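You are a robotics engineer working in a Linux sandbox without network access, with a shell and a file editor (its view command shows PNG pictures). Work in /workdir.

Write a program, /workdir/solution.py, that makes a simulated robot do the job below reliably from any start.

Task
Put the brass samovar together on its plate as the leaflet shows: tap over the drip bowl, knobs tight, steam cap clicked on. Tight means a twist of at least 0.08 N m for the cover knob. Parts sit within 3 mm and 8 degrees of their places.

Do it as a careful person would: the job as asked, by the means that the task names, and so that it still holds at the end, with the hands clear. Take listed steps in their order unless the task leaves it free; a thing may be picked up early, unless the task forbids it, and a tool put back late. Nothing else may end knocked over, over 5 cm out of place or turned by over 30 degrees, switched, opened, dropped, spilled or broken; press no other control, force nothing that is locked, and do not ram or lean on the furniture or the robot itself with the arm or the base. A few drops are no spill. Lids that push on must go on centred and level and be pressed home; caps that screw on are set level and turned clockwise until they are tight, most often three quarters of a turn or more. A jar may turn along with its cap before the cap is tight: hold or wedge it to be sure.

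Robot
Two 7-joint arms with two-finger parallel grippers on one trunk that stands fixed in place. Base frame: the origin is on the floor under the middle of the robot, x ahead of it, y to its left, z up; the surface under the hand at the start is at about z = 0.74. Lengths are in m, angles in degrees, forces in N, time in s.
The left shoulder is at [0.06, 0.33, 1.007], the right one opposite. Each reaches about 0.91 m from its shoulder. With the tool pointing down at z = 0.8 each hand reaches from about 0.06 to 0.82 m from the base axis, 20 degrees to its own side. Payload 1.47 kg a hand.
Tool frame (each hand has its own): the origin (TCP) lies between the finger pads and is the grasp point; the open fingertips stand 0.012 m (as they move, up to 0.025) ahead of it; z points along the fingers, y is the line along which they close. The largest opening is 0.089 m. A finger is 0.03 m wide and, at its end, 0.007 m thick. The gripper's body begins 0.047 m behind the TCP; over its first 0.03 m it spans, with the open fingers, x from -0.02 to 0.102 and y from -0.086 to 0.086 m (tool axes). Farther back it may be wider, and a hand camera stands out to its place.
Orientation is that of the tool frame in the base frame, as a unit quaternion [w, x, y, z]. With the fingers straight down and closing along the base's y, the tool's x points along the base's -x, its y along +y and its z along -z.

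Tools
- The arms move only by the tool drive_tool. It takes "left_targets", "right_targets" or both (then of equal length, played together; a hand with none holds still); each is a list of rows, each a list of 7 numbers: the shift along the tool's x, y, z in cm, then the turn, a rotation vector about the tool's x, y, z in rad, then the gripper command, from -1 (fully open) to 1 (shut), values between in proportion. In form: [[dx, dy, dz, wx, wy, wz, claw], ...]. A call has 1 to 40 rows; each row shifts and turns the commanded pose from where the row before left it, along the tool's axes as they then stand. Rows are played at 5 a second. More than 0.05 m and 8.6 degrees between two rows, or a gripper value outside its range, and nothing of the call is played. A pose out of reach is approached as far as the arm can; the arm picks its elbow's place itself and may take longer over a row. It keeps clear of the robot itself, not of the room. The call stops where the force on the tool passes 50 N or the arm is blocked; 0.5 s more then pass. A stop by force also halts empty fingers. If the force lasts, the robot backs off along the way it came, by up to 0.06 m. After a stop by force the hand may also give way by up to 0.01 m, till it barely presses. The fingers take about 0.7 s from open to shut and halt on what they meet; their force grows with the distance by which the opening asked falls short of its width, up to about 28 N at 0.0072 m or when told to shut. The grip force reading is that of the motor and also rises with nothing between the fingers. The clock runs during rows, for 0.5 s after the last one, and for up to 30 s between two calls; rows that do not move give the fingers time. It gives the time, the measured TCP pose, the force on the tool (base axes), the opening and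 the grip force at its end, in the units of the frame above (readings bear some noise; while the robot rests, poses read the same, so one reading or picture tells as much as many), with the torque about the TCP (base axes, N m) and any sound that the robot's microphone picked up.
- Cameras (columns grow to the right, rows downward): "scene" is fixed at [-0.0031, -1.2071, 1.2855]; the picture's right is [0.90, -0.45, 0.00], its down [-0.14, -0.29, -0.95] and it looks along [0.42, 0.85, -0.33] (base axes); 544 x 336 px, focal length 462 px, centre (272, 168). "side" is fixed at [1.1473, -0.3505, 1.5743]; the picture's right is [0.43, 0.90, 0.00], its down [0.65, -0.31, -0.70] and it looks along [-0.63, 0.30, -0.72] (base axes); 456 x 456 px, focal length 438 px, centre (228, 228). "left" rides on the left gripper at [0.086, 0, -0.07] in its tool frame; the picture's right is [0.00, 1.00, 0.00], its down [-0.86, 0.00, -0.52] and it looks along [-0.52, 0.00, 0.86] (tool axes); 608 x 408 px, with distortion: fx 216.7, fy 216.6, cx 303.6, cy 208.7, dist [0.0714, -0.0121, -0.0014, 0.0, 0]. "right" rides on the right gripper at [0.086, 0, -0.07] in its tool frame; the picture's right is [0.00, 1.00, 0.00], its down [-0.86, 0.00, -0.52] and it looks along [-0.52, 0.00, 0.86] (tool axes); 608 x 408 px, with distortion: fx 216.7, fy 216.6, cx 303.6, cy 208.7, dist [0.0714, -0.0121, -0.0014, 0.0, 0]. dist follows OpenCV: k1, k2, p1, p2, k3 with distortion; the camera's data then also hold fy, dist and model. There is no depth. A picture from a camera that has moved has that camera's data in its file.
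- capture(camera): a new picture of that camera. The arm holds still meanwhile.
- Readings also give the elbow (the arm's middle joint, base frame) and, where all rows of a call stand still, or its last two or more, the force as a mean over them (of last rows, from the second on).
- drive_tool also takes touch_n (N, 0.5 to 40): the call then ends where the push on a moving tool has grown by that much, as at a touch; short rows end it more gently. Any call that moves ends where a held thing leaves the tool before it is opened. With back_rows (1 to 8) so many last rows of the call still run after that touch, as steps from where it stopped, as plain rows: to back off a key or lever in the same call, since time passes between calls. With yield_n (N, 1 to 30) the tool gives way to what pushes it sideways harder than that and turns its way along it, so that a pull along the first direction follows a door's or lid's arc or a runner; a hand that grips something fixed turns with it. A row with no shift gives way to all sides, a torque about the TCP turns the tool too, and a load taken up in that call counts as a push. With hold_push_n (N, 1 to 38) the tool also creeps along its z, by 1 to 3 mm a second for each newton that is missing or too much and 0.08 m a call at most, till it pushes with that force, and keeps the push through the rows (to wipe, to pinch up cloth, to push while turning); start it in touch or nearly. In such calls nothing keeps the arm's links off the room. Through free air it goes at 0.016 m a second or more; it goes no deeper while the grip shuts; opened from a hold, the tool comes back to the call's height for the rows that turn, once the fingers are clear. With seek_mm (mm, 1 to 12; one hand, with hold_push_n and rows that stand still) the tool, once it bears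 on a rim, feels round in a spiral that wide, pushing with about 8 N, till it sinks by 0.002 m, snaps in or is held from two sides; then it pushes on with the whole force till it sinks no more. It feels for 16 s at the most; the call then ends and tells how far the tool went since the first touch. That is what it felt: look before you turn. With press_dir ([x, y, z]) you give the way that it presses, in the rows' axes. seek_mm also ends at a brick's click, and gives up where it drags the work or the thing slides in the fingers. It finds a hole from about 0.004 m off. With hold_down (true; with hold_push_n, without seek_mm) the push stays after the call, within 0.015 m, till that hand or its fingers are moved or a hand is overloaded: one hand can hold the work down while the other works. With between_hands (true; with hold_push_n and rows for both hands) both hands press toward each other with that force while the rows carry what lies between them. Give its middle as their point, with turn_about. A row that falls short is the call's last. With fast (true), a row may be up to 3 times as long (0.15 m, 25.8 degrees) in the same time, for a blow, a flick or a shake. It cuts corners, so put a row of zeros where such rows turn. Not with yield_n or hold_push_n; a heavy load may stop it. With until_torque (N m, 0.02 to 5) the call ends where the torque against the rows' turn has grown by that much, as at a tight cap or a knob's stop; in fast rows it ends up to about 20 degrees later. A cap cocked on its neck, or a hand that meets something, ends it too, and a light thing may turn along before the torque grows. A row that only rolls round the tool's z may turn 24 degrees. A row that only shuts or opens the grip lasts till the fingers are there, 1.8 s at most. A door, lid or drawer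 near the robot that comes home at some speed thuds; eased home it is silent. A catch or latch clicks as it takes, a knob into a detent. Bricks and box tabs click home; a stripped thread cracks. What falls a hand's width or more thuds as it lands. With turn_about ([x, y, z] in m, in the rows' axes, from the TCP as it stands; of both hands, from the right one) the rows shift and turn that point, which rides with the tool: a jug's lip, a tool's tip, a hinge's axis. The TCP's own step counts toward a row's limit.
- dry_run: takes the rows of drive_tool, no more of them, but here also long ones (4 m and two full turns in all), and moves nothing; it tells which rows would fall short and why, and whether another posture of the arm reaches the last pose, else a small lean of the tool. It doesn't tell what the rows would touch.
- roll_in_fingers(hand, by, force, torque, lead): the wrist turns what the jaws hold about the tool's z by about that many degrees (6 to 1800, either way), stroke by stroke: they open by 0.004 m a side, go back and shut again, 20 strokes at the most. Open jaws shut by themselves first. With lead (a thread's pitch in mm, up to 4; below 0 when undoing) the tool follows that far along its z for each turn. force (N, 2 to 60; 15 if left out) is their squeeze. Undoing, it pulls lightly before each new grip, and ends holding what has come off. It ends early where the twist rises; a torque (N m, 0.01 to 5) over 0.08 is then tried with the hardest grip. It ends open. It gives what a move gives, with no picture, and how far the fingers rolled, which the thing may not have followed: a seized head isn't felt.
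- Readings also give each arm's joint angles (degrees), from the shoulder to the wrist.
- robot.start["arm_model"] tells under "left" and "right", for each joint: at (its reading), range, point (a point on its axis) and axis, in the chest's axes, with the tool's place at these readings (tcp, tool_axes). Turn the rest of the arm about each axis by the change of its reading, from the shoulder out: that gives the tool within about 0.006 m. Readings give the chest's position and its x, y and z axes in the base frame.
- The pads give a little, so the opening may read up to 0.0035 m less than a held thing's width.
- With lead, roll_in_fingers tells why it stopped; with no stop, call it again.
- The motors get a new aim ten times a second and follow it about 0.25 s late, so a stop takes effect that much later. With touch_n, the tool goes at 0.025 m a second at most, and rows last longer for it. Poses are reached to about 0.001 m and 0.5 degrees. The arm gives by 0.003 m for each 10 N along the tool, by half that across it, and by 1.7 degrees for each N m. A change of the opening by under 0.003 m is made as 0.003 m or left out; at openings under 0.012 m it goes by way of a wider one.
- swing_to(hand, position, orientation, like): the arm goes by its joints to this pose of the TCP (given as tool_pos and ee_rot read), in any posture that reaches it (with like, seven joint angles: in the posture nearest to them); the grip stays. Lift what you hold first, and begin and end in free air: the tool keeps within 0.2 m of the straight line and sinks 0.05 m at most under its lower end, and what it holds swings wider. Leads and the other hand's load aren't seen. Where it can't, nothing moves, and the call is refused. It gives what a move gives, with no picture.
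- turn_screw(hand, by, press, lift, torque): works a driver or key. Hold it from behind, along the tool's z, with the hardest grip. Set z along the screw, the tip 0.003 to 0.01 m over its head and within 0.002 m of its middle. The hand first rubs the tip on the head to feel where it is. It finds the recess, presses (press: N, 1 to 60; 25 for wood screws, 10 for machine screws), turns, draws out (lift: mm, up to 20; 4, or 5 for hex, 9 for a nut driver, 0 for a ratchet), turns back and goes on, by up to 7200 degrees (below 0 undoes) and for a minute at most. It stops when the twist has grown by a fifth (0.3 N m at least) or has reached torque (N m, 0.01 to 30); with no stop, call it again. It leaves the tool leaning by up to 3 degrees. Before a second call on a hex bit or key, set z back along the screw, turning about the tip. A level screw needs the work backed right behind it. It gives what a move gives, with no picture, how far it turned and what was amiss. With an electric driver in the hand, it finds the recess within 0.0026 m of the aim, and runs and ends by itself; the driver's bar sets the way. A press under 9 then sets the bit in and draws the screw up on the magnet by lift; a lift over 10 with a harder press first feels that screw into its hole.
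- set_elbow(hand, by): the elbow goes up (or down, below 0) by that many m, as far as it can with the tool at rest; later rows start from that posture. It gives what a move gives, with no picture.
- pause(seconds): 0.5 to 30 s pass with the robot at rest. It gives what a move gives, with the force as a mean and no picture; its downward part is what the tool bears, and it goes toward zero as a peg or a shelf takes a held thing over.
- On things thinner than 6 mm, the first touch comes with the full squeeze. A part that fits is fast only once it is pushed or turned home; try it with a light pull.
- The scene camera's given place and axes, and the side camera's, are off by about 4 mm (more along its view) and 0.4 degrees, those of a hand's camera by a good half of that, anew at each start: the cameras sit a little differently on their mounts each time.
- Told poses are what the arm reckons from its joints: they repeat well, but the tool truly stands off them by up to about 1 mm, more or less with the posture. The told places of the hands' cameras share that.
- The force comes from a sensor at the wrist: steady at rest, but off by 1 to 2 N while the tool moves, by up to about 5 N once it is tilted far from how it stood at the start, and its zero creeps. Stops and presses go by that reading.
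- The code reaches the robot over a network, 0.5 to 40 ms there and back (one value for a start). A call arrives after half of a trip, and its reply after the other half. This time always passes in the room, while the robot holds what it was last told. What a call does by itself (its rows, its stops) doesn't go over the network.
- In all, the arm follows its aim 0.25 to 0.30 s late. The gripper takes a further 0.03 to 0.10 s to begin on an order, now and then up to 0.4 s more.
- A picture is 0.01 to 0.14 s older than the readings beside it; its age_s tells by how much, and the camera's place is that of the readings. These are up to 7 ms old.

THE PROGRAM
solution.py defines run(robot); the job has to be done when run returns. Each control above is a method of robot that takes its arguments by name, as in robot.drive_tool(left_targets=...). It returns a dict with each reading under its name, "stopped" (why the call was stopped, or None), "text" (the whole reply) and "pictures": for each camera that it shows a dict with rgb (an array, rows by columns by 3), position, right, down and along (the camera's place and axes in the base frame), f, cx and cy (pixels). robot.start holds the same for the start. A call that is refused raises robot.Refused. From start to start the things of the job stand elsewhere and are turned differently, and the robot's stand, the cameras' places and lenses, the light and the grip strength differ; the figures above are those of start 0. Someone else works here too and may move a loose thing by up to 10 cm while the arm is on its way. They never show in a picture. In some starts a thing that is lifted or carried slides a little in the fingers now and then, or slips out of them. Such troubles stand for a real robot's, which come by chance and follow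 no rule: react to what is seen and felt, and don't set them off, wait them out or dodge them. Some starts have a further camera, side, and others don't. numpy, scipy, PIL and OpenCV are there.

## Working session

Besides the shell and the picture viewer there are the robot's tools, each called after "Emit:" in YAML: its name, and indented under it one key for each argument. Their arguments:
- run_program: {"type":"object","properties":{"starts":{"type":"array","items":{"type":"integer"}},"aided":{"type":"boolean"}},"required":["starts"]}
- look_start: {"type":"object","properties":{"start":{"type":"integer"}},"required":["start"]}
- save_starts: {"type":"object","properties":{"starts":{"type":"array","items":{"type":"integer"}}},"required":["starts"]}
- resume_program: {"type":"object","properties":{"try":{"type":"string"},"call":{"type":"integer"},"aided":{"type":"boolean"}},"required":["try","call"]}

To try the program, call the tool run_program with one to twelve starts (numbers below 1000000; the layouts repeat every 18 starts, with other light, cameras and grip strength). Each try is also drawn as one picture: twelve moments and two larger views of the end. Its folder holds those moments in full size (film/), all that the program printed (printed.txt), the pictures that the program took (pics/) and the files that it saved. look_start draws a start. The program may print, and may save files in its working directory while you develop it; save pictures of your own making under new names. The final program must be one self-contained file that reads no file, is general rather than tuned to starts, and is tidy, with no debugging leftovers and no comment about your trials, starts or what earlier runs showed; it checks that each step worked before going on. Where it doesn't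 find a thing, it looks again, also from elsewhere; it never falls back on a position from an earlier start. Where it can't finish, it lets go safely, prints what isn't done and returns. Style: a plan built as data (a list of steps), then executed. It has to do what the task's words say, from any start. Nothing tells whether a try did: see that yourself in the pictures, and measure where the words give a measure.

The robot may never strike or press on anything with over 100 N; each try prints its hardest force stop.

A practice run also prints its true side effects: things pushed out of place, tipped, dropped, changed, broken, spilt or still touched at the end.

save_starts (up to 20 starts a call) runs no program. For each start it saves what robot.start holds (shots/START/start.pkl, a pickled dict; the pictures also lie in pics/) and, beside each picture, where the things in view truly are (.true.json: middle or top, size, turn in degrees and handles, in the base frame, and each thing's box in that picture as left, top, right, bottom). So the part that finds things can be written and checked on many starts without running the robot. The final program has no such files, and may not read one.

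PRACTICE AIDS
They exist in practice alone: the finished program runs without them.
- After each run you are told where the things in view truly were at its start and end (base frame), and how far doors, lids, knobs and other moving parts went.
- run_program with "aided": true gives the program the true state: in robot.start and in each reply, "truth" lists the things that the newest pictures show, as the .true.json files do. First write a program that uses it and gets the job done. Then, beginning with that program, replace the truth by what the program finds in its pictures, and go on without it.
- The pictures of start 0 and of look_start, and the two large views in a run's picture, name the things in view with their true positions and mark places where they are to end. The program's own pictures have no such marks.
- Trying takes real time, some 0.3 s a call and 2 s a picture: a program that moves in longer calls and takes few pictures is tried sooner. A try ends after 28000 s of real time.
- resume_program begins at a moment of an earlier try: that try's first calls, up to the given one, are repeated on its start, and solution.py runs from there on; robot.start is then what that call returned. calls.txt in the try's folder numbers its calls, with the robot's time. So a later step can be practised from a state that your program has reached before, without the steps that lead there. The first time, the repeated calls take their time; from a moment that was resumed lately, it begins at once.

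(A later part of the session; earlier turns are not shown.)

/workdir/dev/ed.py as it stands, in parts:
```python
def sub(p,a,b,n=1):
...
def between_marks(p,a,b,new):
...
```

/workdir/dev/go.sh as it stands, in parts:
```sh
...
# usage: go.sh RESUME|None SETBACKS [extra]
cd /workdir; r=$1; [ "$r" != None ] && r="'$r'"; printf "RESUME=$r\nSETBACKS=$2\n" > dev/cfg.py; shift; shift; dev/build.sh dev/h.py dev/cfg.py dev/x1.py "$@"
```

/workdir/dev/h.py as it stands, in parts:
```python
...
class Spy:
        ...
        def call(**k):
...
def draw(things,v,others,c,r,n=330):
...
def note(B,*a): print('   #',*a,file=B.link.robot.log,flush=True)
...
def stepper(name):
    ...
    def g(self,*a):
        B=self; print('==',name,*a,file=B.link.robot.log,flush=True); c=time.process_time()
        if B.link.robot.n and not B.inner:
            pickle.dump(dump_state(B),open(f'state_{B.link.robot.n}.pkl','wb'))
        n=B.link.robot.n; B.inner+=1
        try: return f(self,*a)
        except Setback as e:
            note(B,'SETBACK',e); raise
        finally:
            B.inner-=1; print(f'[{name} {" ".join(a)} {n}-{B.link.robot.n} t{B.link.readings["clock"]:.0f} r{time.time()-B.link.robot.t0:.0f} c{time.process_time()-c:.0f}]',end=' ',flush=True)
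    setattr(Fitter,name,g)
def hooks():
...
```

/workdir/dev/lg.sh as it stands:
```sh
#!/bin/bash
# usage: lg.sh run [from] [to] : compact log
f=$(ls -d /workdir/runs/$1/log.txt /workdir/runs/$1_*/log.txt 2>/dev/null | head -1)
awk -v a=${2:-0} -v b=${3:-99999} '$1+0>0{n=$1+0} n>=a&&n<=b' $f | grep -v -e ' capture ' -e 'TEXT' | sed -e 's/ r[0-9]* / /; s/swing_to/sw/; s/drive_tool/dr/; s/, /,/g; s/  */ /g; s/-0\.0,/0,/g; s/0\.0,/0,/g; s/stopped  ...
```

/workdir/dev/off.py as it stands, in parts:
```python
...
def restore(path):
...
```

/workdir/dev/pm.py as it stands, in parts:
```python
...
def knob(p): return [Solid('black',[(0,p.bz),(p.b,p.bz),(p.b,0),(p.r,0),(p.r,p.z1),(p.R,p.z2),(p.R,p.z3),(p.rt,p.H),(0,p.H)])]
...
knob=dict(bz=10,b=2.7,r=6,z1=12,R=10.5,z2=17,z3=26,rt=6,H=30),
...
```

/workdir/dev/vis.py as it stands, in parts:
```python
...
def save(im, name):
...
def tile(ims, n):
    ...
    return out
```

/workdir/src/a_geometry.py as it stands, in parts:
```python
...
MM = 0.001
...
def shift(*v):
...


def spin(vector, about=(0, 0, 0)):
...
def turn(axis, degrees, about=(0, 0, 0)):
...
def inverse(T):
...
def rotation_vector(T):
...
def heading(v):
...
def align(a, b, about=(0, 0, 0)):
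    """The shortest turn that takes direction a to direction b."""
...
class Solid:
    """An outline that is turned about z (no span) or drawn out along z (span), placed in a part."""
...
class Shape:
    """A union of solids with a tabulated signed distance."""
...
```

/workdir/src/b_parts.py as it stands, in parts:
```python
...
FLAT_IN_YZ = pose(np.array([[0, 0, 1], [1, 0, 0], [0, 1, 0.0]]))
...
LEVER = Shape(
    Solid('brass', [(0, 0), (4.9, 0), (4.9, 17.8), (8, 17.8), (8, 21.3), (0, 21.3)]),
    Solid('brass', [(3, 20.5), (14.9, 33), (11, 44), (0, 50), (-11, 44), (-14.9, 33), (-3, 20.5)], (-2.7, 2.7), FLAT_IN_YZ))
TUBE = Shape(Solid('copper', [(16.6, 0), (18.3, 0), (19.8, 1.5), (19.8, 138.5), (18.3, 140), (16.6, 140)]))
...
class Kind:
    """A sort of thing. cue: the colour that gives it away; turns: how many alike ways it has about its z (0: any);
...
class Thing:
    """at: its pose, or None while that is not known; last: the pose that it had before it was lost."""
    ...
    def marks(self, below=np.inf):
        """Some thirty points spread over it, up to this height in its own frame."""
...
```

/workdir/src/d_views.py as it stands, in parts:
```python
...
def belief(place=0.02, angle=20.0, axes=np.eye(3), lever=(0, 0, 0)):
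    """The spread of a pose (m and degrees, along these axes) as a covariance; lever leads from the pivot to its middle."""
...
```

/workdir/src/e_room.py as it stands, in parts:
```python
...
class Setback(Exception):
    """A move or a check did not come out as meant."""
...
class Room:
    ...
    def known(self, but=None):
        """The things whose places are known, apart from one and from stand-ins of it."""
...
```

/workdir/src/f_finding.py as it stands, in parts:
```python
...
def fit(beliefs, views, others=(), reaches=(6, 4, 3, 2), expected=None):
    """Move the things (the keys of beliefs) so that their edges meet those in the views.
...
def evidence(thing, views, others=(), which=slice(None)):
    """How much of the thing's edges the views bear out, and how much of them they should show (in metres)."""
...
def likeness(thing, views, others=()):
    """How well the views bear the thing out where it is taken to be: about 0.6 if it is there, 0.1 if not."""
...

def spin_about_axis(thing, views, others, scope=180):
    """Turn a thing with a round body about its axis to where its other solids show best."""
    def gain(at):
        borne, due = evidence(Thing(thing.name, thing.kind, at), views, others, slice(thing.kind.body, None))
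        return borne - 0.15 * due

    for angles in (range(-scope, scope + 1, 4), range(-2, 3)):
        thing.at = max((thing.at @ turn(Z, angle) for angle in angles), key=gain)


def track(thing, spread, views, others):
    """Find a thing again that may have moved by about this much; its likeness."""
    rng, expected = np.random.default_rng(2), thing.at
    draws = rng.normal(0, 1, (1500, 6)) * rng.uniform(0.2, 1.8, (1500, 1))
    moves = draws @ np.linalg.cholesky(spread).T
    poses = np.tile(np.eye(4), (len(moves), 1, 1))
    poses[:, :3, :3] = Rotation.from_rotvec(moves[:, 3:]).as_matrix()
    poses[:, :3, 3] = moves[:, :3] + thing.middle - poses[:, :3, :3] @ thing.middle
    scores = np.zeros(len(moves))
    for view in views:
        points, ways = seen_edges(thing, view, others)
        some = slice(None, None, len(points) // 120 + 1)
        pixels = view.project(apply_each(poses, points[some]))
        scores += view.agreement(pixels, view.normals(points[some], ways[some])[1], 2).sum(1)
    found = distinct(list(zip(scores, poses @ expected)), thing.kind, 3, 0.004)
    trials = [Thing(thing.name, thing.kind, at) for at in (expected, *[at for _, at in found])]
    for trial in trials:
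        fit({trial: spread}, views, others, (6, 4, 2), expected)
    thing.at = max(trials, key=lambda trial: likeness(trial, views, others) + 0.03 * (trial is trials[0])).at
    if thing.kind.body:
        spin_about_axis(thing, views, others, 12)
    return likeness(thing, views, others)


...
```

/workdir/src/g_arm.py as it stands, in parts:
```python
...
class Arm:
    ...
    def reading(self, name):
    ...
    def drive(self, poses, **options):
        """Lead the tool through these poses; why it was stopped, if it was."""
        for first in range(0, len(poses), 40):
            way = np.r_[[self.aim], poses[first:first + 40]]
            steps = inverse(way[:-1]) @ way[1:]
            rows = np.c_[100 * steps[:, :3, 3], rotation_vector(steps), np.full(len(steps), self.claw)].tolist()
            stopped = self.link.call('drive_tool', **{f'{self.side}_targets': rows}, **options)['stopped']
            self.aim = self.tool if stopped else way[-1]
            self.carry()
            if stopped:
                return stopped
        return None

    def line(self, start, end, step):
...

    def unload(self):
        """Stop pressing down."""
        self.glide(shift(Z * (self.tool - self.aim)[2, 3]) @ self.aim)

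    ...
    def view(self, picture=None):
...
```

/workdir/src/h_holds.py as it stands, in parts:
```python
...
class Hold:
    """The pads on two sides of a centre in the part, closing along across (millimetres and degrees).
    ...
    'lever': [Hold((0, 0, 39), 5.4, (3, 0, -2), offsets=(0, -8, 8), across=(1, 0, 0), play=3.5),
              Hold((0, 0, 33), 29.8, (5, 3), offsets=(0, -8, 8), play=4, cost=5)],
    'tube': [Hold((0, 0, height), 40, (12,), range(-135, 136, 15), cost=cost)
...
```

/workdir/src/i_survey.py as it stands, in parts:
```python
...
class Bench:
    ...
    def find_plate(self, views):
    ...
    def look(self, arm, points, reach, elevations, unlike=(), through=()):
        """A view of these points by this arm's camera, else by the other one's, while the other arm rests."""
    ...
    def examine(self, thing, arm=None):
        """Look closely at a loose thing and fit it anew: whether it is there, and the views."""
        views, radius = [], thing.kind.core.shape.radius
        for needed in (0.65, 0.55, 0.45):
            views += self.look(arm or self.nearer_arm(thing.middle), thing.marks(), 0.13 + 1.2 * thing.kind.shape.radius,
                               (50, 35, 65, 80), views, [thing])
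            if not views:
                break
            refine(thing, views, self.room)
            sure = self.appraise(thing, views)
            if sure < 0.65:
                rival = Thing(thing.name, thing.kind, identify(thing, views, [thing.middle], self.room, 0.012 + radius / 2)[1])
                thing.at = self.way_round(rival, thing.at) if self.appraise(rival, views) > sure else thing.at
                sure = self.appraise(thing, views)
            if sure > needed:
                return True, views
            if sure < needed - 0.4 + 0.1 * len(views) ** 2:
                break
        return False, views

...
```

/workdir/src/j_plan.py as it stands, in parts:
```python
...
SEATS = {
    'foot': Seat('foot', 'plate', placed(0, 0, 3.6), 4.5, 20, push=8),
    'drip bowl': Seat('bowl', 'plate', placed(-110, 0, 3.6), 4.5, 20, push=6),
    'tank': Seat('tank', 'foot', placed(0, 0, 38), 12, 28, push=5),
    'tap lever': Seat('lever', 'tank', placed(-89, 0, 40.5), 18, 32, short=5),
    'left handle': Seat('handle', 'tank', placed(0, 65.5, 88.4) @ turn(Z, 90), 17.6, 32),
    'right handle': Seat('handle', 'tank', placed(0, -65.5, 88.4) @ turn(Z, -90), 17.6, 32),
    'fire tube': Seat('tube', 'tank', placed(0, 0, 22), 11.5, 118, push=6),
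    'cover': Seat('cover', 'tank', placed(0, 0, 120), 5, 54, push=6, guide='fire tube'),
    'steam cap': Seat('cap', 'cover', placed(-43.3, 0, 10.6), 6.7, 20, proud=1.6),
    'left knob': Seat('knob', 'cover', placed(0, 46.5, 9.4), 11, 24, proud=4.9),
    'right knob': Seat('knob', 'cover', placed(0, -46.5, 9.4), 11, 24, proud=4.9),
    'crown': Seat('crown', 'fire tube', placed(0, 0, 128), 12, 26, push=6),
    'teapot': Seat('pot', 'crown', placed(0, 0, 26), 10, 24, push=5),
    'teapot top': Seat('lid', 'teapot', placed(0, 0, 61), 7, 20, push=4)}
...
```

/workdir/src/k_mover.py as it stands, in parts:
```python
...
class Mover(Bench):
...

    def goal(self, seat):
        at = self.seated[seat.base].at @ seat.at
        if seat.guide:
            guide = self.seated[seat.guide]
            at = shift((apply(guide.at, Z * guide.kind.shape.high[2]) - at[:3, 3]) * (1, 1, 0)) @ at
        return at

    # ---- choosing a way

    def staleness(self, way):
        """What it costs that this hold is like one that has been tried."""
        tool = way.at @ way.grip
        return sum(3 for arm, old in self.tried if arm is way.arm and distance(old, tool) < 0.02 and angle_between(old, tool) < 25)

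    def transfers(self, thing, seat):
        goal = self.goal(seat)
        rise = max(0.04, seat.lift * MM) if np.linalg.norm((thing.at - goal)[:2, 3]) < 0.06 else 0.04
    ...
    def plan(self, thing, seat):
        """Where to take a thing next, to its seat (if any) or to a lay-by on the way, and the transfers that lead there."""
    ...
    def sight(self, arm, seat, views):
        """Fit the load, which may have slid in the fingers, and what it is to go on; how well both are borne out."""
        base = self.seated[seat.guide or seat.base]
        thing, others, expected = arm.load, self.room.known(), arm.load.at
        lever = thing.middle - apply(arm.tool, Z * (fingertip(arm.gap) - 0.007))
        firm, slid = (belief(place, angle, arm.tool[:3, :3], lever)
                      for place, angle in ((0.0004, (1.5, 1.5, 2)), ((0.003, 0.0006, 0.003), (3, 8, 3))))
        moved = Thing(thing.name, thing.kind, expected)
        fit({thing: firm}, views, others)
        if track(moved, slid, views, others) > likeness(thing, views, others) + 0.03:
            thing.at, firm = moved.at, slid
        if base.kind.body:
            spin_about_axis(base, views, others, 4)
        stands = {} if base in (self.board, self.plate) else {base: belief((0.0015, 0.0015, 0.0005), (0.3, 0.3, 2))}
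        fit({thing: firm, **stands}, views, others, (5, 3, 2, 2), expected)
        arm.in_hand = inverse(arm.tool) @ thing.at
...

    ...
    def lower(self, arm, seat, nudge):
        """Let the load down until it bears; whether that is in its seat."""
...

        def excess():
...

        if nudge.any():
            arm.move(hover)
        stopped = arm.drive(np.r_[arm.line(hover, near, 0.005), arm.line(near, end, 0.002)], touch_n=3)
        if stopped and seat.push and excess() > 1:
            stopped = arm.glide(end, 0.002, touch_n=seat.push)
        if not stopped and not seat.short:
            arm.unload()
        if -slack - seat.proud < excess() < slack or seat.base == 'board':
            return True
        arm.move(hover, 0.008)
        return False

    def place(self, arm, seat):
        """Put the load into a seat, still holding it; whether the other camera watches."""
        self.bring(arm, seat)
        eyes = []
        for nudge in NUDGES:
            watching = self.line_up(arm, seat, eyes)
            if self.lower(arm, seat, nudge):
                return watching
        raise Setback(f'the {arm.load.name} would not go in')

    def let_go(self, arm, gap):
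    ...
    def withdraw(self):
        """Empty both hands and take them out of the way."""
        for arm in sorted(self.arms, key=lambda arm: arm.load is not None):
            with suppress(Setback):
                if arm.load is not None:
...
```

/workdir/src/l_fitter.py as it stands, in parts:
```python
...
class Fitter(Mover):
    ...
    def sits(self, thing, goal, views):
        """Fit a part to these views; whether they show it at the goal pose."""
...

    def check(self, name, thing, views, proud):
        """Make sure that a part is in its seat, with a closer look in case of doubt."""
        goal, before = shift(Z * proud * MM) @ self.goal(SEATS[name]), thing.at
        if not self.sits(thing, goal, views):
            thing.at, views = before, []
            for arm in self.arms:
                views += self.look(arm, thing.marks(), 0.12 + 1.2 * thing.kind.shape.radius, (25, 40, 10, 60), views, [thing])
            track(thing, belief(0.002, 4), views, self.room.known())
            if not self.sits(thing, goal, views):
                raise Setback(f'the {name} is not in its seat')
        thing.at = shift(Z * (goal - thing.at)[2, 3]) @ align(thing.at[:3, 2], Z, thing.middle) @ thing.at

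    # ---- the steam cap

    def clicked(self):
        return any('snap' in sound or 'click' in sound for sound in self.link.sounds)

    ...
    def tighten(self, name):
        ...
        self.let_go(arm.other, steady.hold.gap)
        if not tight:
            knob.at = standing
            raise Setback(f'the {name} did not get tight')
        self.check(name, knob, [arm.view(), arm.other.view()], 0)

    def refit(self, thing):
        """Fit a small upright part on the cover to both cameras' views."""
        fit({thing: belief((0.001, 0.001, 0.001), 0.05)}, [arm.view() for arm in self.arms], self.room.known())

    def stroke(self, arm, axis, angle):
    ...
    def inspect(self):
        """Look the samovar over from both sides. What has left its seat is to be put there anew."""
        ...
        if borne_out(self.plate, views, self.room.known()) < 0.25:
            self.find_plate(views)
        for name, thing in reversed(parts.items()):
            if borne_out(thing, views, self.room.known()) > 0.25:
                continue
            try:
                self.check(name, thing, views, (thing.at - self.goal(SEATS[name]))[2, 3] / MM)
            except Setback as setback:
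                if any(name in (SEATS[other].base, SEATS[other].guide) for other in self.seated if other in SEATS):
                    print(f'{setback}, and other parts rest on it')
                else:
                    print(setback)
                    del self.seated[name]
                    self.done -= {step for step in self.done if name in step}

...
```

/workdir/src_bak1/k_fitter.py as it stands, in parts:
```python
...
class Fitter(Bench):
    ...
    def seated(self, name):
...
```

```bash
cd /workdir/dev; ls ../runs/028_start2/dbg | grep sight_handle | grep pkl | tr '\n' ' '; cat > tmp.py <<'E'
from off import *
from vis import *
import glob
fs=sorted(glob.glob('../runs/028_start2/dbg/*sight_handle.pkl'))[:3]
ims=[]
for f in fs[:3]:
    B,T,V=restore(f[8:]); t=T[1]
    o=B.room.known()
    y0=heading(t.at[:3,0])
    print(f,round(y0,1))
    for v in [V[:1],V[1:]]:
        g=[]
        for y in range(-8,7):
            b,d=evidence(Thing(t.name,t.kind,t.at@turn(Z,y-y0)),v,o,slice(t.kind.body,None)); g.append(f'{y}:{1000*(b-.15*d):.0f}/{1000*d:.0f}')
        print(' '.join(g))
    for v in V:
        ims+=[draw(T,v,B.room.known(),T[0].middle-Z*.02,.06,400)]
save(tile(ims[:12],2),'a')
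E
python3 tmp.py
```

```text
228_sight_handle.pkl 231_sight_handle.pkl 239_sight_handle.pkl 242_sight_handle.pkl 295_sight_handle.pkl 298_sight_handle.pkl 661_sight_handle.pkl 664_sight_handle.pkl 670_sight_handle.pkl 675_sight_handle.pkl ../runs/028_start2/dbg/228_sight_handle.pkl -5.5
-8:-13/72 -7:-11/65 -6:-6/55 -5:-0/48 -4:0/35 -3:-1/24 -2:4/34 -1:4/23 0:-1/22 1:-5/26 2:-4/26 3:-5/29 4:-8/32 5:-7/36 6:-5/38
-8:8/223 -7:25/216 -6:28/216 -5:25/218 -4:25/223 -3:16/231 -2:13/237 -1:6/247 0:12/260 1:-5/270 2:-11/272 3:-18/277 4:-18/281 5:-28/289 6:-20/305
../runs/028_start2/dbg/231_sight_handle.pkl -4.2
-8:-9/29 -7:-4/25 -6:-1/29 -5:-1/40 -4:-2/32 -3:-8/30 -2:-8/32 -1:1/36 0:1/40 1:-4/46 2:-4/50 3:-9/58 4:-8/61 5:-7/68 6:-5/71
-8:-2/225 -7:12/219 -6:22/216 -5:16/219 -4:21/224 -3:16/231 -2:17/240 -1:10/251 0:18/265 1:-5/270 2:-9/273 3:-13/275 4:-26/283 5:-27/290 6:-19/305
../runs/028_start2/dbg/239_sight_handle.pkl -1.2
-8:-5/40 -7:-8/29 -6:-4/24 -5:2/34 -4:4/32 -3:1/26 -2:-0/32 -1:-5/31 0:-11/34 1:-14/37 2:-13/41 3:-10/47 4:-11/53 5:-11/60 6:-4/66
-8:-22/499 -7:-10/499 -6:3/494 -5:-9/487 -4:27/478 -3:51/469 -2:117/464 -1:164/457 0:125/456 1:81/449 2:51/442 3:19/447 4:-8/456 5:-35/456 6:-33/455
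```

View /workdir/v/a.png

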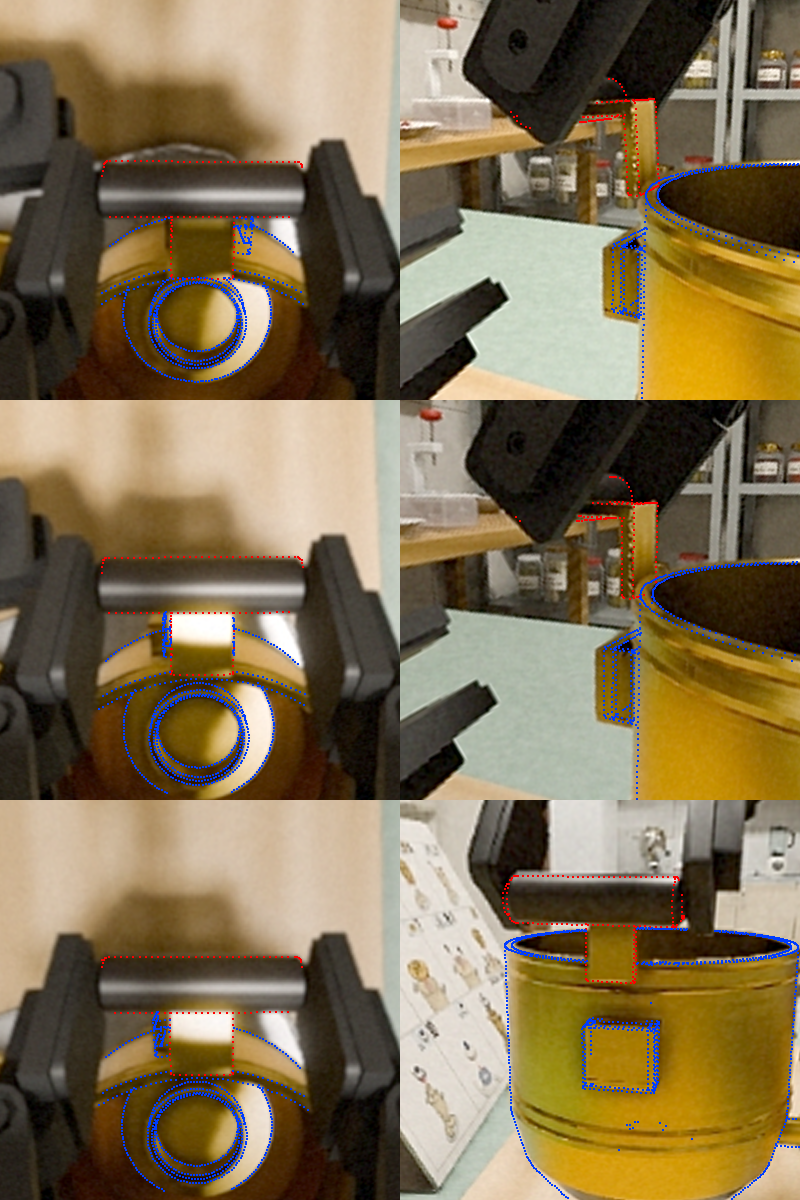

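```bash
cd /workdir/dev; cat ov.py | head -20; cat > m1.py <<'E'
from off import *
import glob,ov
fs=sorted(glob.glob('../runs/02[0-8]*/dbg/*_lever.pkl'))
sets=[];seen=set()
for f in fs:
    run=f.split('/')[2]
    try: B,T,V=restore(f[8:])
    except Exception as e: continue
    t=T[0]; o=B.room.known(t)
    tr=[x for x in B.link.readings.get('truth',[]) if 'lever' in x['name']]
    if not tr or np.linalg.norm(np.array(tr[0]['centre'])-t.middle)>.003: continue
    key=(run.split('_')[1],tuple(V[-1].eye[:3,3].round(2)))
    if key in seen: continue
    seen.add(key); sets.append((f,t,V,o))
print(len(sets))
def shape(p):
    r,c0,rc,c1,a0,b0,a1,b1,a2,b2,b3,h=p
    return Shape(Solid('brass',[(0,0),(r,0),(r,c0),(rc,c0),(rc,c1),(0,c1)]),Solid('brass',[(a0,b0),(a1,b1),(a2,b2),(0,b3),(-a2,b2),(-a1,b1),(-a0,b0)],(-h,h),FLAT_IN_YZ))
p=np.array([4.9,17.8,8,21.3,3,20.5,14.9,33,11,44,50,2.7])
def score(p,refit=False):
    k=Kind('lever',shape(p),'brass',2); s=[]
    for f,t,V,o in sets:
        t.kind=k
        if refit: fit({t:belief(.001,2)},V,o,(3,2,2))
        s.append(likeness(t,V,o))
    return np.mean(s)
for it in range(3):
    best=score(p,True); print(it,round(best,3),p.round(1).tolist(),flush=True)
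    for i in range(len(p)):
        for d in (.5,-.5):
            moved=False
            while True:
                q=p.copy(); q[i]+=d*(1 if it<2 else .5); s=score(q)
                if s>best+.0005: best,p,moved=s,q,True
                else: break
            if moved: break
print(score(p,True),p.round(2).tolist())
E
timeout 570 python3 m1.py
```

```text
from data import *
NAMES={'keyhole plate':'plate','samovar foot':'foot','drip bowl':'bowl','samovar tank':'tank','tap lever':'lever','fire tube':'tube','tank cover':'cover','side handle':'handle','chimney crown':'crown','little teapot':'pot','little teapot top':'lid','cover knob':'knob','steam cap':'cap','samovar parts board':'board','samovar leaflet':'leaflet'}
def overlay(t,v,n=200,margin=1.2,dots=True,others=(),c=None,r=None):
    c=t.middle if c is None else c; r=t.kind.shape.radius*margin if r is None else r
    d=unit(c-v.eye[:3,3]); u=unit(np.cross(d,-v.eye[:3,1])); w=np.cross(u,d)
    F=pose(np.array([u,w,-d]).T,c); res=r*2/n
    im=plane(v,F,n,n,res,0)
    if dots:
      for t in [t]+list(others):
        pts,_=t.kind.shape.edges(apply(inverse(t.at),v.eye[:3,3]),res*4); pts=apply(t.at,pts); pts=pts[v.sees(pts,[o for o in others if o is not t])] if len(others) else pts; q=apply(inverse(F),pts); D=np.linalg.norm(c-v.eye[:3,3])
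        q=q[:,:2]*(D/(D-q[:,2]))[:,None]/res*[1,-1]+n/2
        for a,b in q.astype(int):
            if 0<=a<n-1 and 0<=b<n-1: im[b:b+1+(n>250),a:a+1+(n>250)]=(0,60,255) if t.kind.shape.solids[0].colour in('brass','copper') and t.kind.name!='handle' else (255,0,0)
    return im
RUNS=[f'007_start{i}' for i in(0,1,2,5,12,13,14,17)]
class Fake:
    Refused=KeyError
    def __init__(s,n): s.start=pickle.load(open(f'../shots/{n%18}/start.pkl','rb'))
def unpack(D,B):
    V=[]
17
0 0.523 [4.9, 17.8, 8.0, 21.3, 3.0, 20.5, 14.9, 33.0, 11.0, 44.0, 50.0, 2.7]
1 0.542 [4.4, 18.3, 8.0, 21.3, 3.0, 20.5, 14.4, 33.0, 11.0, 44.0, 49.5, 2.7]
2 0.542 [4.4, 18.3, 8.0, 21.3, 3.0, 20.5, 14.4, 33.0, 11.0, 44.0, 49.5, 2.7]
0.5440392543004123 [4.4, 18.3, 8.0, 21.3, 3.25, 20.5, 14.4, 33.0, 11.0, 44.25, 49.75, 2.7]
```

```bash
cd /workdir; rm -rf src_bak2; cp -r src src_bak2; cd dev; cat > tmp.py <<'E'
from ed import *
sub('src/g_arm.py','''        for first in range(0, len(poses), 40):
            way = np.r_[[self.aim], poses[first:first + 40]]
            steps = inverse(way[:-1]) @ way[1:]
            rows = np.c_[100 * steps[:, :3, 3], rotation_vector(steps), np.full(len(steps), self.claw)].tolist()
            stopped = self.link.call('drive_tool', **{f'{self.side}_targets': rows}, **options)['stopped']
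            self.aim = self.tool if stopped else way[-1]
''','''        for first in range(0, len(poses), 40):
            rows, aim = [], self.aim
            for target in poses[first:first + 40]:
                # Rows count to a tenth of a millimetre; what one leaves over goes into the next.
                step = inverse(aim) @ target
                move, twist = step[:3, 3].round(4), rotation_vector(step).round(4)
                rows.append(np.r_[100 * move, twist, self.claw].tolist())
                aim = aim @ shift(move) @ spin(twist)
            stopped = self.link.call('drive_tool', **{f'{self.side}_targets': rows}, **options)['stopped']
            self.aim = self.tool if stopped else aim
''')
sub('src/g_arm.py','''    def unload(self):
''','''    def support(self):
        """The upward force on the hand at rest."""
        self.link.call('pause', seconds=0.5)
        return self.reading('wrist_force')[2]

    def wriggle_down(self):
        """Go a step down with a small circling motion."""
        circle = np.array([(0.7, 0, -0.3), (0, 0.7, -0.6), (-0.7, 0, -0.9), (0, -0.7, -1.2), (0, 0, -1.5)]) * MM
        return self.drive([shift(offset) @ self.aim for offset in circle])

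    def unload(self):
''')
between_marks('src/k_mover.py','''        if nudge.any():
            arm.move(hover)''','''    def place(self''','''        if nudge.any():
            arm.move(hover)
        free = arm.support()
        stopped = arm.drive(np.r_[arm.line(hover, near, 0.005), arm.line(near, end, 0.002)], touch_n=3)
        for _ in range(12 * bool(stopped and seat.push)):
            if excess() < 1 or arm.reading('wrist_force')[2] - free > seat.push or arm.wriggle_down():
                break
        if not seat.short:
            arm.unload()
        if -slack - seat.proud < excess() < slack or seat.base == 'board':
            return True
        if seat.proud:
            # A knob or cap that has caught would take the cover up with it.
            low = arm.aim
            arm.move(shift(Z * 0.006) @ low)
            if arm.support() < free - 0.8:
                arm.move(low)
                return True
        arm.move(hover, 0.008)
        return False

''')
between_marks('src/f_finding.py','def spin_about_axis','def track','''def spin_about_axis(thing, views, others, scope=180, riders=()):
    """Turn a thing with a round body, with those that ride on it, to where all else of them shows best.
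    Within a small scope, a turn is made only as far as the views clearly call for it."""
    group = [(part, part.at, slice(thing.kind.body * (part is thing), None)) for part in (thing, *riders)]
    axis, place, step = thing.at[:3, 2], thing.at[:3, 3], 4 if scope == 180 else 1

    def gain(angle):
        for part, at, _ in group:
            part.at = turn(axis, angle, place) @ at
        borne, due = np.sum([evidence(part, views, others, which) for part, _, which in group], 0)
        return borne - due * (0.15 + 0.1 * abs(angle) / scope * (step == 1))

    best = max(range(-scope, scope + 1, step), key=gain)
    gain(max(best + step * np.linspace(-0.5, 0.5, 5), key=gain))


''')
sub('src/k_mover.py','''        if base.kind.body:
            spin_about_axis(base, views, others, 4)
        stands = {} if base in (self.board, self.plate) else {base: belief((0.0015, 0.0015, 0.0005), (0.3, 0.3, 2))}
''','''        self.follow(seat.guide or seat.base, views, 5)
        stands = {} if base in (self.board, self.plate) else {base: belief((0.0015, 0.0015, 0.0005), (0.3, 0.3, 1))}
''')
sub('src/k_mover.py','''    # ---- choosing a way
''','''    def riders(self, name):
        """The parts that sit on this one beside its axis."""
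        return [self.seated[other] for other, seat in SEATS.items()
                if other in self.seated and seat.base == name and seat.at[:2, 3].any()]

    def follow(self, name, views, scope):
        """Keep track of a part in its seat that may have turned by so much, and of its riders."""
        if self.seated[name].kind.body:
            spin_about_axis(self.seated[name], views, self.room.known(), scope, self.riders(name))

    # ---- choosing a way
''')
sub('src/i_survey.py','''        for needed in (0.65, 0.55, 0.45):
''','''        for needed, hopeless in ((0.65, 0.3), (0.53, 0.37), (0.44, 0.44)):
''')
sub('src/i_survey.py','''            if sure < needed - 0.4 + 0.1 * len(views) ** 2:''','''            if sure < hopeless:''')
sub('src/b_parts.py','''[(0, 0), (4.9, 0), (4.9, 17.8), (8, 17.8), (8, 21.3), (0, 21.3)]''','''[(0, 0), (4.6, 0), (4.6, 18.2), (8, 18.2), (8, 21.3), (0, 21.3)]''')
sub('src/b_parts.py','''[(3, 20.5), (14.9, 33), (11, 44), (0, 50), (-11, 44), (-14.9, 33), (-3, 20.5)]''','''[(3, 20.5), (14.5, 33), (11, 44), (0, 50), (-11, 44), (-14.5, 33), (-3, 20.5)]''')
sub('src/h_holds.py','Hold((0, 0, 33), 29.8,','Hold((0, 0, 33), 29.2,')
for a,b in (("4.5, 20, push=8)","4.5, 20, push=9)"),("4.5, 20, push=6)","4.5, 20, push=7)"),("12, 28, push=5)","12, 28, push=8)"),("118, push=6)","118, push=7)"),("54, push=6,","54, push=7,"),("proud=1.6)","proud=1.6, push=6)"),("12, 26, push=6)","12, 26, push=6)"),("10, 24, push=5)","10, 24, push=6)")):
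    sub('src/j_plan.py',a,b)
sub('src/j_plan.py','proud=4.9)','proud=4.9, push=6)',2)
between_marks('src/l_fitter.py','''    def check(self''','''    # ---- the steam cap''','''    def check(self, name, thing, views, proud):
        """Make sure that a part is in its seat, with a closer look at it and its base in case of doubt."""
        seat, before = SEATS[name], thing.at
        if not self.sits(thing, shift(Z * proud * MM) @ self.goal(seat), views):
            thing.at, views = before, []
            for arm in self.arms:
                views += self.look(arm, thing.marks(), 0.12 + 1.2 * thing.kind.shape.radius, (25, 40, 10, 60), views, [thing])
            self.follow(seat.base, views, 10)
            track(thing, belief(0.002, 4), views, self.room.known())
            if not self.sits(thing, shift(Z * proud * MM) @ self.goal(seat), views):
                raise Setback(f'the {name} is not in its seat')
        rise = proud * MM + (self.goal(seat) - thing.at)[2, 3]
        thing.at = shift(Z * rise) @ align(thing.at[:3, 2], Z, thing.middle) @ thing.at

''')
sub('src/l_fitter.py','''        if not tight:
            knob.at = standing
            raise Setback(f'the {name} did not get tight')
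        self.check(name, knob, [arm.view(), arm.other.view()], 0)
''','''        if not tight:
            knob.at = standing
            raise Setback(f'the {name} did not get tight')
        views = [arm.view(), arm.other.view()]
        self.follow('cover', views, 8)
        self.check(name, knob, views, 0)
''')
sub('src/l_fitter.py','''        fit({thing: belief((0.001, 0.001, 0.001), 0.05)}, [arm.view() for arm in self.arms], self.room.known())
''','''        fit({thing: belief(0.0015, 0.05)}, [arm.view() for arm in self.arms], self.room.known())
''')
sub('src/l_fitter.py','''            self.find_plate(views)
        for name, thing in reversed''','''            self.find_plate(views)
        for name in parts:
            self.follow(name, views, 8)
        for name, thing in reversed''')
sub('src/l_fitter.py','''            except Setback as setback:
                print(f"{' '.join(step)}: {setback}")
                self.withdraw()
                if plan[0] in self.done:
                    with suppress(Setback):
                        self.inspect()
''','''            except Exception as setback:
                print(f"{' '.join(step)}: {setback}")
                self.withdraw()
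                if plan[0] in self.done:
                    with suppress(Exception):
                        self.inspect()
''')
sub('src/k_mover.py','''        for arm in sorted(self.arms, key=lambda arm: arm.load is not None):
            with suppress(Setback):''','''        for arm in sorted(self.arms, key=lambda arm: arm.load is not None):
            with suppress(Exception):''')
sub('dev/h.py','''            note(B,'SETBACK',e); raise
''','''            note(B,'SETBACK',e); raise
        except Exception as e:
            note(B,'BUG',e); traceback.print_exc(file=sys.stdout); raise
''')
E
python3 tmp.py; grep -n "spin_about_axis" ../src/*; cd /workdir; dev/go.sh 028_start4/state_303.pkl 1; ls runs/028_start4/state_30*; sed -n 300,305p runs/028_start4/calls.txt
```

```text
../src/f_finding.py:72:def spin_about_axis(thing, views, others, scope=180, riders=()):
../src/f_finding.py:108:        spin_about_axis(thing, views, others, 12)
../src/f_finding.py:253:        spin_about_axis(best, seeing[:3], others)
../src/k_mover.py:37:            spin_about_axis(self.seated[name], views, self.room.known(), scope, self.riders(name))
../src/l_fitter.py:65:            spin_about_axis(thing, views, others, 8)
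runs/028_start4/state_303.pkl
300 465.3 s drive_tool
301 466.6 s drive_tool
302 467.6 s drive_tool
303 467.7 s capture
304 470.8 s swing_to
305 470.8 s capture
```

Emit:
resume_program:
  try: "028_start4"
  call: 303
  aided: true

```text
start 4: the program ran to its end; ended at 1097 s after 358 calls; force stops 0; side effects: none; picture: runs/030_start4/film.png
truly, at the start (base frame, m): keyhole plate middle [0.633, -0.07, 0.757], turned -90.0 degrees; samovar foot middle [0.622, 0.117, 0.777], turned 77.0 degrees; drip bowl middle [0.463, 0.246, 0.769], turned 30.0 degrees; samovar tank middle [0.801, 0.153, 0.802], turned -80.0 degrees; tap lever middle [0.698, 0.382, 0.765], turned -148.0 degrees; fire tube middle [0.551, 0.394, 0.81], turned -81.0 degrees; tank cover middle [0.545, -0.255, 0.763], turned -90.0 degrees; side handle middle [0.63, 0.369, 0.75], turned 78.0 degrees; side handle middle [0.527, -0.361, 0.757], turned -77.0 degrees; chimney crown middle [0.668, -0.196, 0.77], turned -90.0 degrees; little teapot middle [0.73, -0.355, 0.786], turned -80.0 degrees; little teapot top middle [0.783, -0.229, 0.767], turned 162.0 degrees; cover knob middle [0.522, -0.481, 0.763], turned 22.0 degrees; cover knob middle [0.745, -0.461, 0.763], turned -80.0 degrees; steam cap middle [0.627, -0.41, 0.76], turned 36.0 degrees; samovar parts board middle [0.63, -0.07, 0.756], turned -90.0 degrees
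truly, at the end (base frame, m): keyhole plate middle [0.633, -0.07, 0.757], turned -90.0 degrees; samovar foot middle [0.679, -0.071, 0.781], turned 62.0 degrees; drip bowl middle [0.57, -0.07, 0.773], turned 44.0 degrees; samovar tank middle [0.652, -0.07, 0.857], turned -91.0 degrees; tap lever middle [0.59, -0.069, 0.86], turned 88.0 degrees; fire tube middle [0.68, -0.071, 0.887], turned 159.0 degrees; tank cover middle [0.68, -0.071, 0.925], turned -92.0 degrees; side handle middle [0.678, -0.15, 0.899], turned -91.0 degrees; side handle middle [0.682, 0.008, 0.899], turned 89.0 degrees; chimney crown middle [0.68, -0.071, 0.963], turned -91.0 degrees; little teapot middle [0.681, -0.069, 1.005], turned -91.0 degrees; little teapot top middle [0.68, -0.07, 1.047], turned 176.0 degrees; cover knob middle [0.681, -0.024, 0.939], turned 165.0 degrees; cover knob middle [0.678, -0.118, 0.939], turned -70.0 degrees; steam cap middle [0.636, -0.069, 0.935], turned 137.0 degrees; churn crank middle [0.38, 0.576, 1.026], turned to 0.0 degrees (shut 0.0, open 360.0)
truly, parts that move: churn crank turns from 0 (shut) to 360 (open) degrees: 0 at the start, 0 to 0 on the way, 0 at the end
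[put left knob 303-326 t502 r70 c6] [put right knob 326-354 t538 r139 c3] [tighten left knob 354-452 t739 r671 c3] [tighten right knob 452-541 t923 r1059 c3] [put crown 541-567 t959 r1099 c3] [put teapot 567-587 t992 r1136 c9] put teapot: no free way to bring the pot 1
[inspect  599-604 t1016 r1162 c3] [put teapot 604-628 t1053 r1207 c9] [put teapot top 628-654 t1087 r1244 c4] [inspect  654-661 t1097 r1255 c3] ENOUGH []
== end at call 661 clock 1097.1 real 1255
```

```bash
cd /workdir/dev; W=170 ./lg.sh 030 303 354 | grep -v ' sw ' | tail -32; ./lg.sh 030 354 541 | grep stroke | awk '{printf "%s/%s ",$3,$4}'; echo; W=190 ./lg.sh 030 567 628 | grep -e '#' -e '=='
```

```text
319 t495.3 dr right 1x[-0.02,0.09,-0.03,0,0.01,0.01] c1.00 [0.662,-0.018,0.9829] F [-0.9,-0.8,-1.0] M [0.05,-0.18,0.1] gap 0.0209 22.8 
320 t496.4 pause right {'seconds': 0.5} [0.6618,-0.0181,0.9822] F [-1.0,-0.9,-1.3] M [0.07,-0.2,0.11] gap 0.0209 23.2 
321 t499.1 dr right 11x[1.68,-0.01,1.72,0,0,-0.0] c1.00 {'touch_n': 3} [0.6613,-0.0181,0.9629] F [-1.3,-0.7,-0.4] M [0.09,-0.25,0.11] gap 0.0209 22.9 STOP11 
322 t499.9 dr right 1x[0,0,0,0,0,0.0] c1.00 [0.6613,-0.0181,0.9629] F [-1.3,-0.9,-0.5] M [0.09,-0.24,0.1] gap 0.0209 22.9 
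 # lower True [-0.1 0.1 4.9]
323 t500.9 dr right 1x[0,0,0,0,0,0.0] c0.35 [0.6612,-0.0181,0.9629] F [-1.2,-0.6,-1.0] M [0.05,-0.21,0.1] gap 0.0297 0.0 
324 t502.4 dr right 4x[0,0,-5.0,0,0,0.0] c0.35 [0.6279,-0.0088,0.9983] F [-1.3,-0.6,-1.2] M [0.03,-0.24,0.09] gap 0.0297 0.0 
 # sits knob 1 [1. 0.59] true-mine [0.2 0.9 0.1] tilt 0/0.1 yaw 253.0/-1.5
 # off [-0.5 0.1 -0.2] 0.2 -0.0
== put right knob
 # examine knob 2 [1. 0.79] true-mine [0.3 0. 0.9] tilt 90/90.0 yaw 10.0/119.1
 # plan knob 2 seat 72 right 9.4
332 t510.9 dr right 1x[0,0,0,0,0,0.0] c0.35 [0.7535,-0.473,0.8424] F [-0.9,-0.6,-1.0] M [0.02,-0.13,0.06] gap 0.0297 0.1 
 # near knob 2 right (0,0,21) lean 0 in part 90
335 t514.5 dr right 2x[0,-0.02,2.7,0,0,0.01] c0.35 [0.7503,-0.4592,0.8079] F [0,0.2,-1.1] M [-0.04,0.02,-0.01] gap 0.0297 0.0 
336 t516.0 dr right 5x[0,0,2.3,0,0,0.0] c0.35 {'touch_n': 4} [0.7508,-0.4593,0.7845] F [-0.3,0,-1.1] M [0.01,-0.03,0.0] gap 0.0297 0.0 
337 t517.0 dr right 1x[0,0,0,0,0,0.0] c1.00 [0.7509,-0.4593,0.7844] F [-0.3,0,-1.2] M [0,-0.03,0.0] gap 0.0211 22.5 
338 t518.6 dr right 5x[0,0,-4.0,0,0,0.0] c1.00 [0.7505,-0.4593,0.8244] F [0,-0.1,-1.4] M [0.01,0.02,0.0] gap 0.0211 23.3 
 # sight knob 2 [0.49 0.66] true-mine [ 0.4 0.5 -1. ] tilt 1/1.1 yaw 21.0/-91.1 true-mine [ 0.1 0.5 -1.2] tilt 0/0.4 yaw -1.0/-0.9
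344 t526.9 dr right 1x[-0.03,0.04,0.09,0,0,-0.02] c1.00 [0.6779,-0.1379,0.9697] F [0.1,0.7,-2.3] M [0.35,0,0.02] gap 0.0211 22.7 
345 t527.9 pause right {'seconds': 0.5} [0.6779,-0.138,0.9696] F [0.2,0.6,-2.7] M [0.4,0,0.04] gap 0.0211 22.8 
346 t530.1 dr right 11x[-2.41,-0.05,0.01,0,0,0.0] c1.00 {'touch_n': 3} [0.6779,-0.138,0.9552] F [0.4,0.6,-2.1] M [0.4,0.01,0.1] gap 0.0211 23.5 STOP8 
347 t531.6 dr right 5x[-0.15,0,0,0,0,0.0] c1.00 [0.6775,-0.1383,0.9537] F [0.2,0.3,-2.3] M [0.35,0.01,0.04] gap 0.0211 23.1 
348 t533.2 dr right 5x[-0.15,0,0,0,0,0.0] c1.00 [0.6776,-0.1382,0.9527] F [0.4,0.4,-2.4] M [0.36,0,0.06] gap 0.0211 22.9 
349 t534.8 dr right 5x[-0.15,0,0,0,0,0.0] c1.00 [0.6774,-0.1384,0.9503] F [0.1,1.2,-2.4] M [0.38,0.07,0.08] gap 0.0211 22.7 
350 t535.5 dr right 1x[-0.04,0,0,0,0,0.0] c1.00 [0.6774,-0.1384,0.9503] F [0.1,1.3,-2.5] M [0.38,0.07,0.08] gap 0.0211 22.5 
 # lower True [-0.2 0. 4.8]
351 t536.5 dr right 1x[0,0,0,0,0,0.0] c0.35 [0.6774,-0.1385,0.9503] F [0.4,0.7,-2.4] M [0.36,0.01,0.07] gap 0.0288 0.0 
352 t537.9 dr right 4x[0,0,-5.0,0,0,0.0] c0.35 [0.6763,-0.1885,0.9503] F [0.3,1.0,-2.6] M [0.4,0,0.06] gap 0.0288 0.0 
 # sits knob 2 [1. 0.57] true-mine [-0.2 0.1 -0.2] tilt 0/0.1 yaw 21.0/-0.9
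 # off [-0. -0.1 -0.1] 0.4 -0.0
== tighten left knob
0.0/105 -0.018/105 0.028/105 -0.026/105 0.05/105 -0.013/12 0.021/12 0.005/105 -0.011/105 -0.021/105 0.017/105 -0.012/105 -0.034/105 -0.038/105 0.008/105 0.003/105 0.02/105 0.001/105 -0.045/105 -0.025/105 -0.038/105 0.004/105 0.089/105 0.125/12 0.186/12 -0.011/105 0.004/105 -0.015/105 -0.017/105 0.016/105 0.007/105 0.007/105 -0.002/105 -0.016/105 0.014/105 0.009/105 0.003/105 0.013/105 0.013/105 -0.006/105 0.001/105 -0.008/105 0.017/105 -0.009/105 0.017/105 0.123/105 0.155/12 
 # sits crown 1 [1. 0.73] true-mine [ 0.1 -0.5 0.2] tilt 0/0.3 yaw -1.0/-1.2
 # off [ 0.1 -0.1 -0.2] 0.4 0.0
== put teapot
 # examine pot 1 [1. 0.54] true-mine [-0.2 0.3 0.3] tilt 0/0.1 yaw 10.0/9.7
 # plan pot 1 seat 681 right 2.4
 # near pot 1 right (0,0,63.5) lean 10 in part 10
 # sight pot 1 [0.52 0.6 ] true-mine [-0.8 1.3 -0.5] tilt 2/2.2 yaw -1.0/-0.9 true-mine [-1.6 -0.3 0. ] tilt 0/0.1 yaw -1.0/-1.2
 # SETBACK no free way to bring the pot 1
 # sight pot 1 [0.61 1. ] true-mine [0.4 0.2 1.1] tilt 1/2.1 yaw 0.0/-0.3
 # sight pot 1 [0.59 1. ] true-mine [0.8 0.4 1.5] tilt 1/0.1 yaw 1.0/-0.2
 # lower True [ 0.2 -0.6 -0.6]
== inspect
 # sits lever 1 [1. 0.25] true-mine [ 0.2 2.1 -0.2] tilt 0/0.2 yaw 178.0/0.1
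 # off [-0.6 -2.4 0.7] 0.2 1.0
== put teapot
 # examine pot 1 [1. 0.59] true-mine [0.1 0.3 0.2] tilt 0/0.1 yaw 1.0/0.5
 # plan pot 1 seat 736 right 3.0
 # near pot 1 right (0,0,63.5) lean 30 in part 30
 # sight pot 1 [0.61 0.62] true-mine [0.2 1. 0.3] tilt 0/0.6 yaw -2.0/-1.1 true-mine [-0.1 -0.6 -0. ] tilt 0/0.2 yaw -1.0/-1.2
 # lower True [ 0.3 0.6 -0.4]
 # sits pot 1 [1. 0.71] true-mine [0.5 0.9 0.3] tilt 0/0.1 yaw -1.0/-1.3
 # off [ 0.3 0.8 -0.4] 0.1 -0.0
== put teapot top
```

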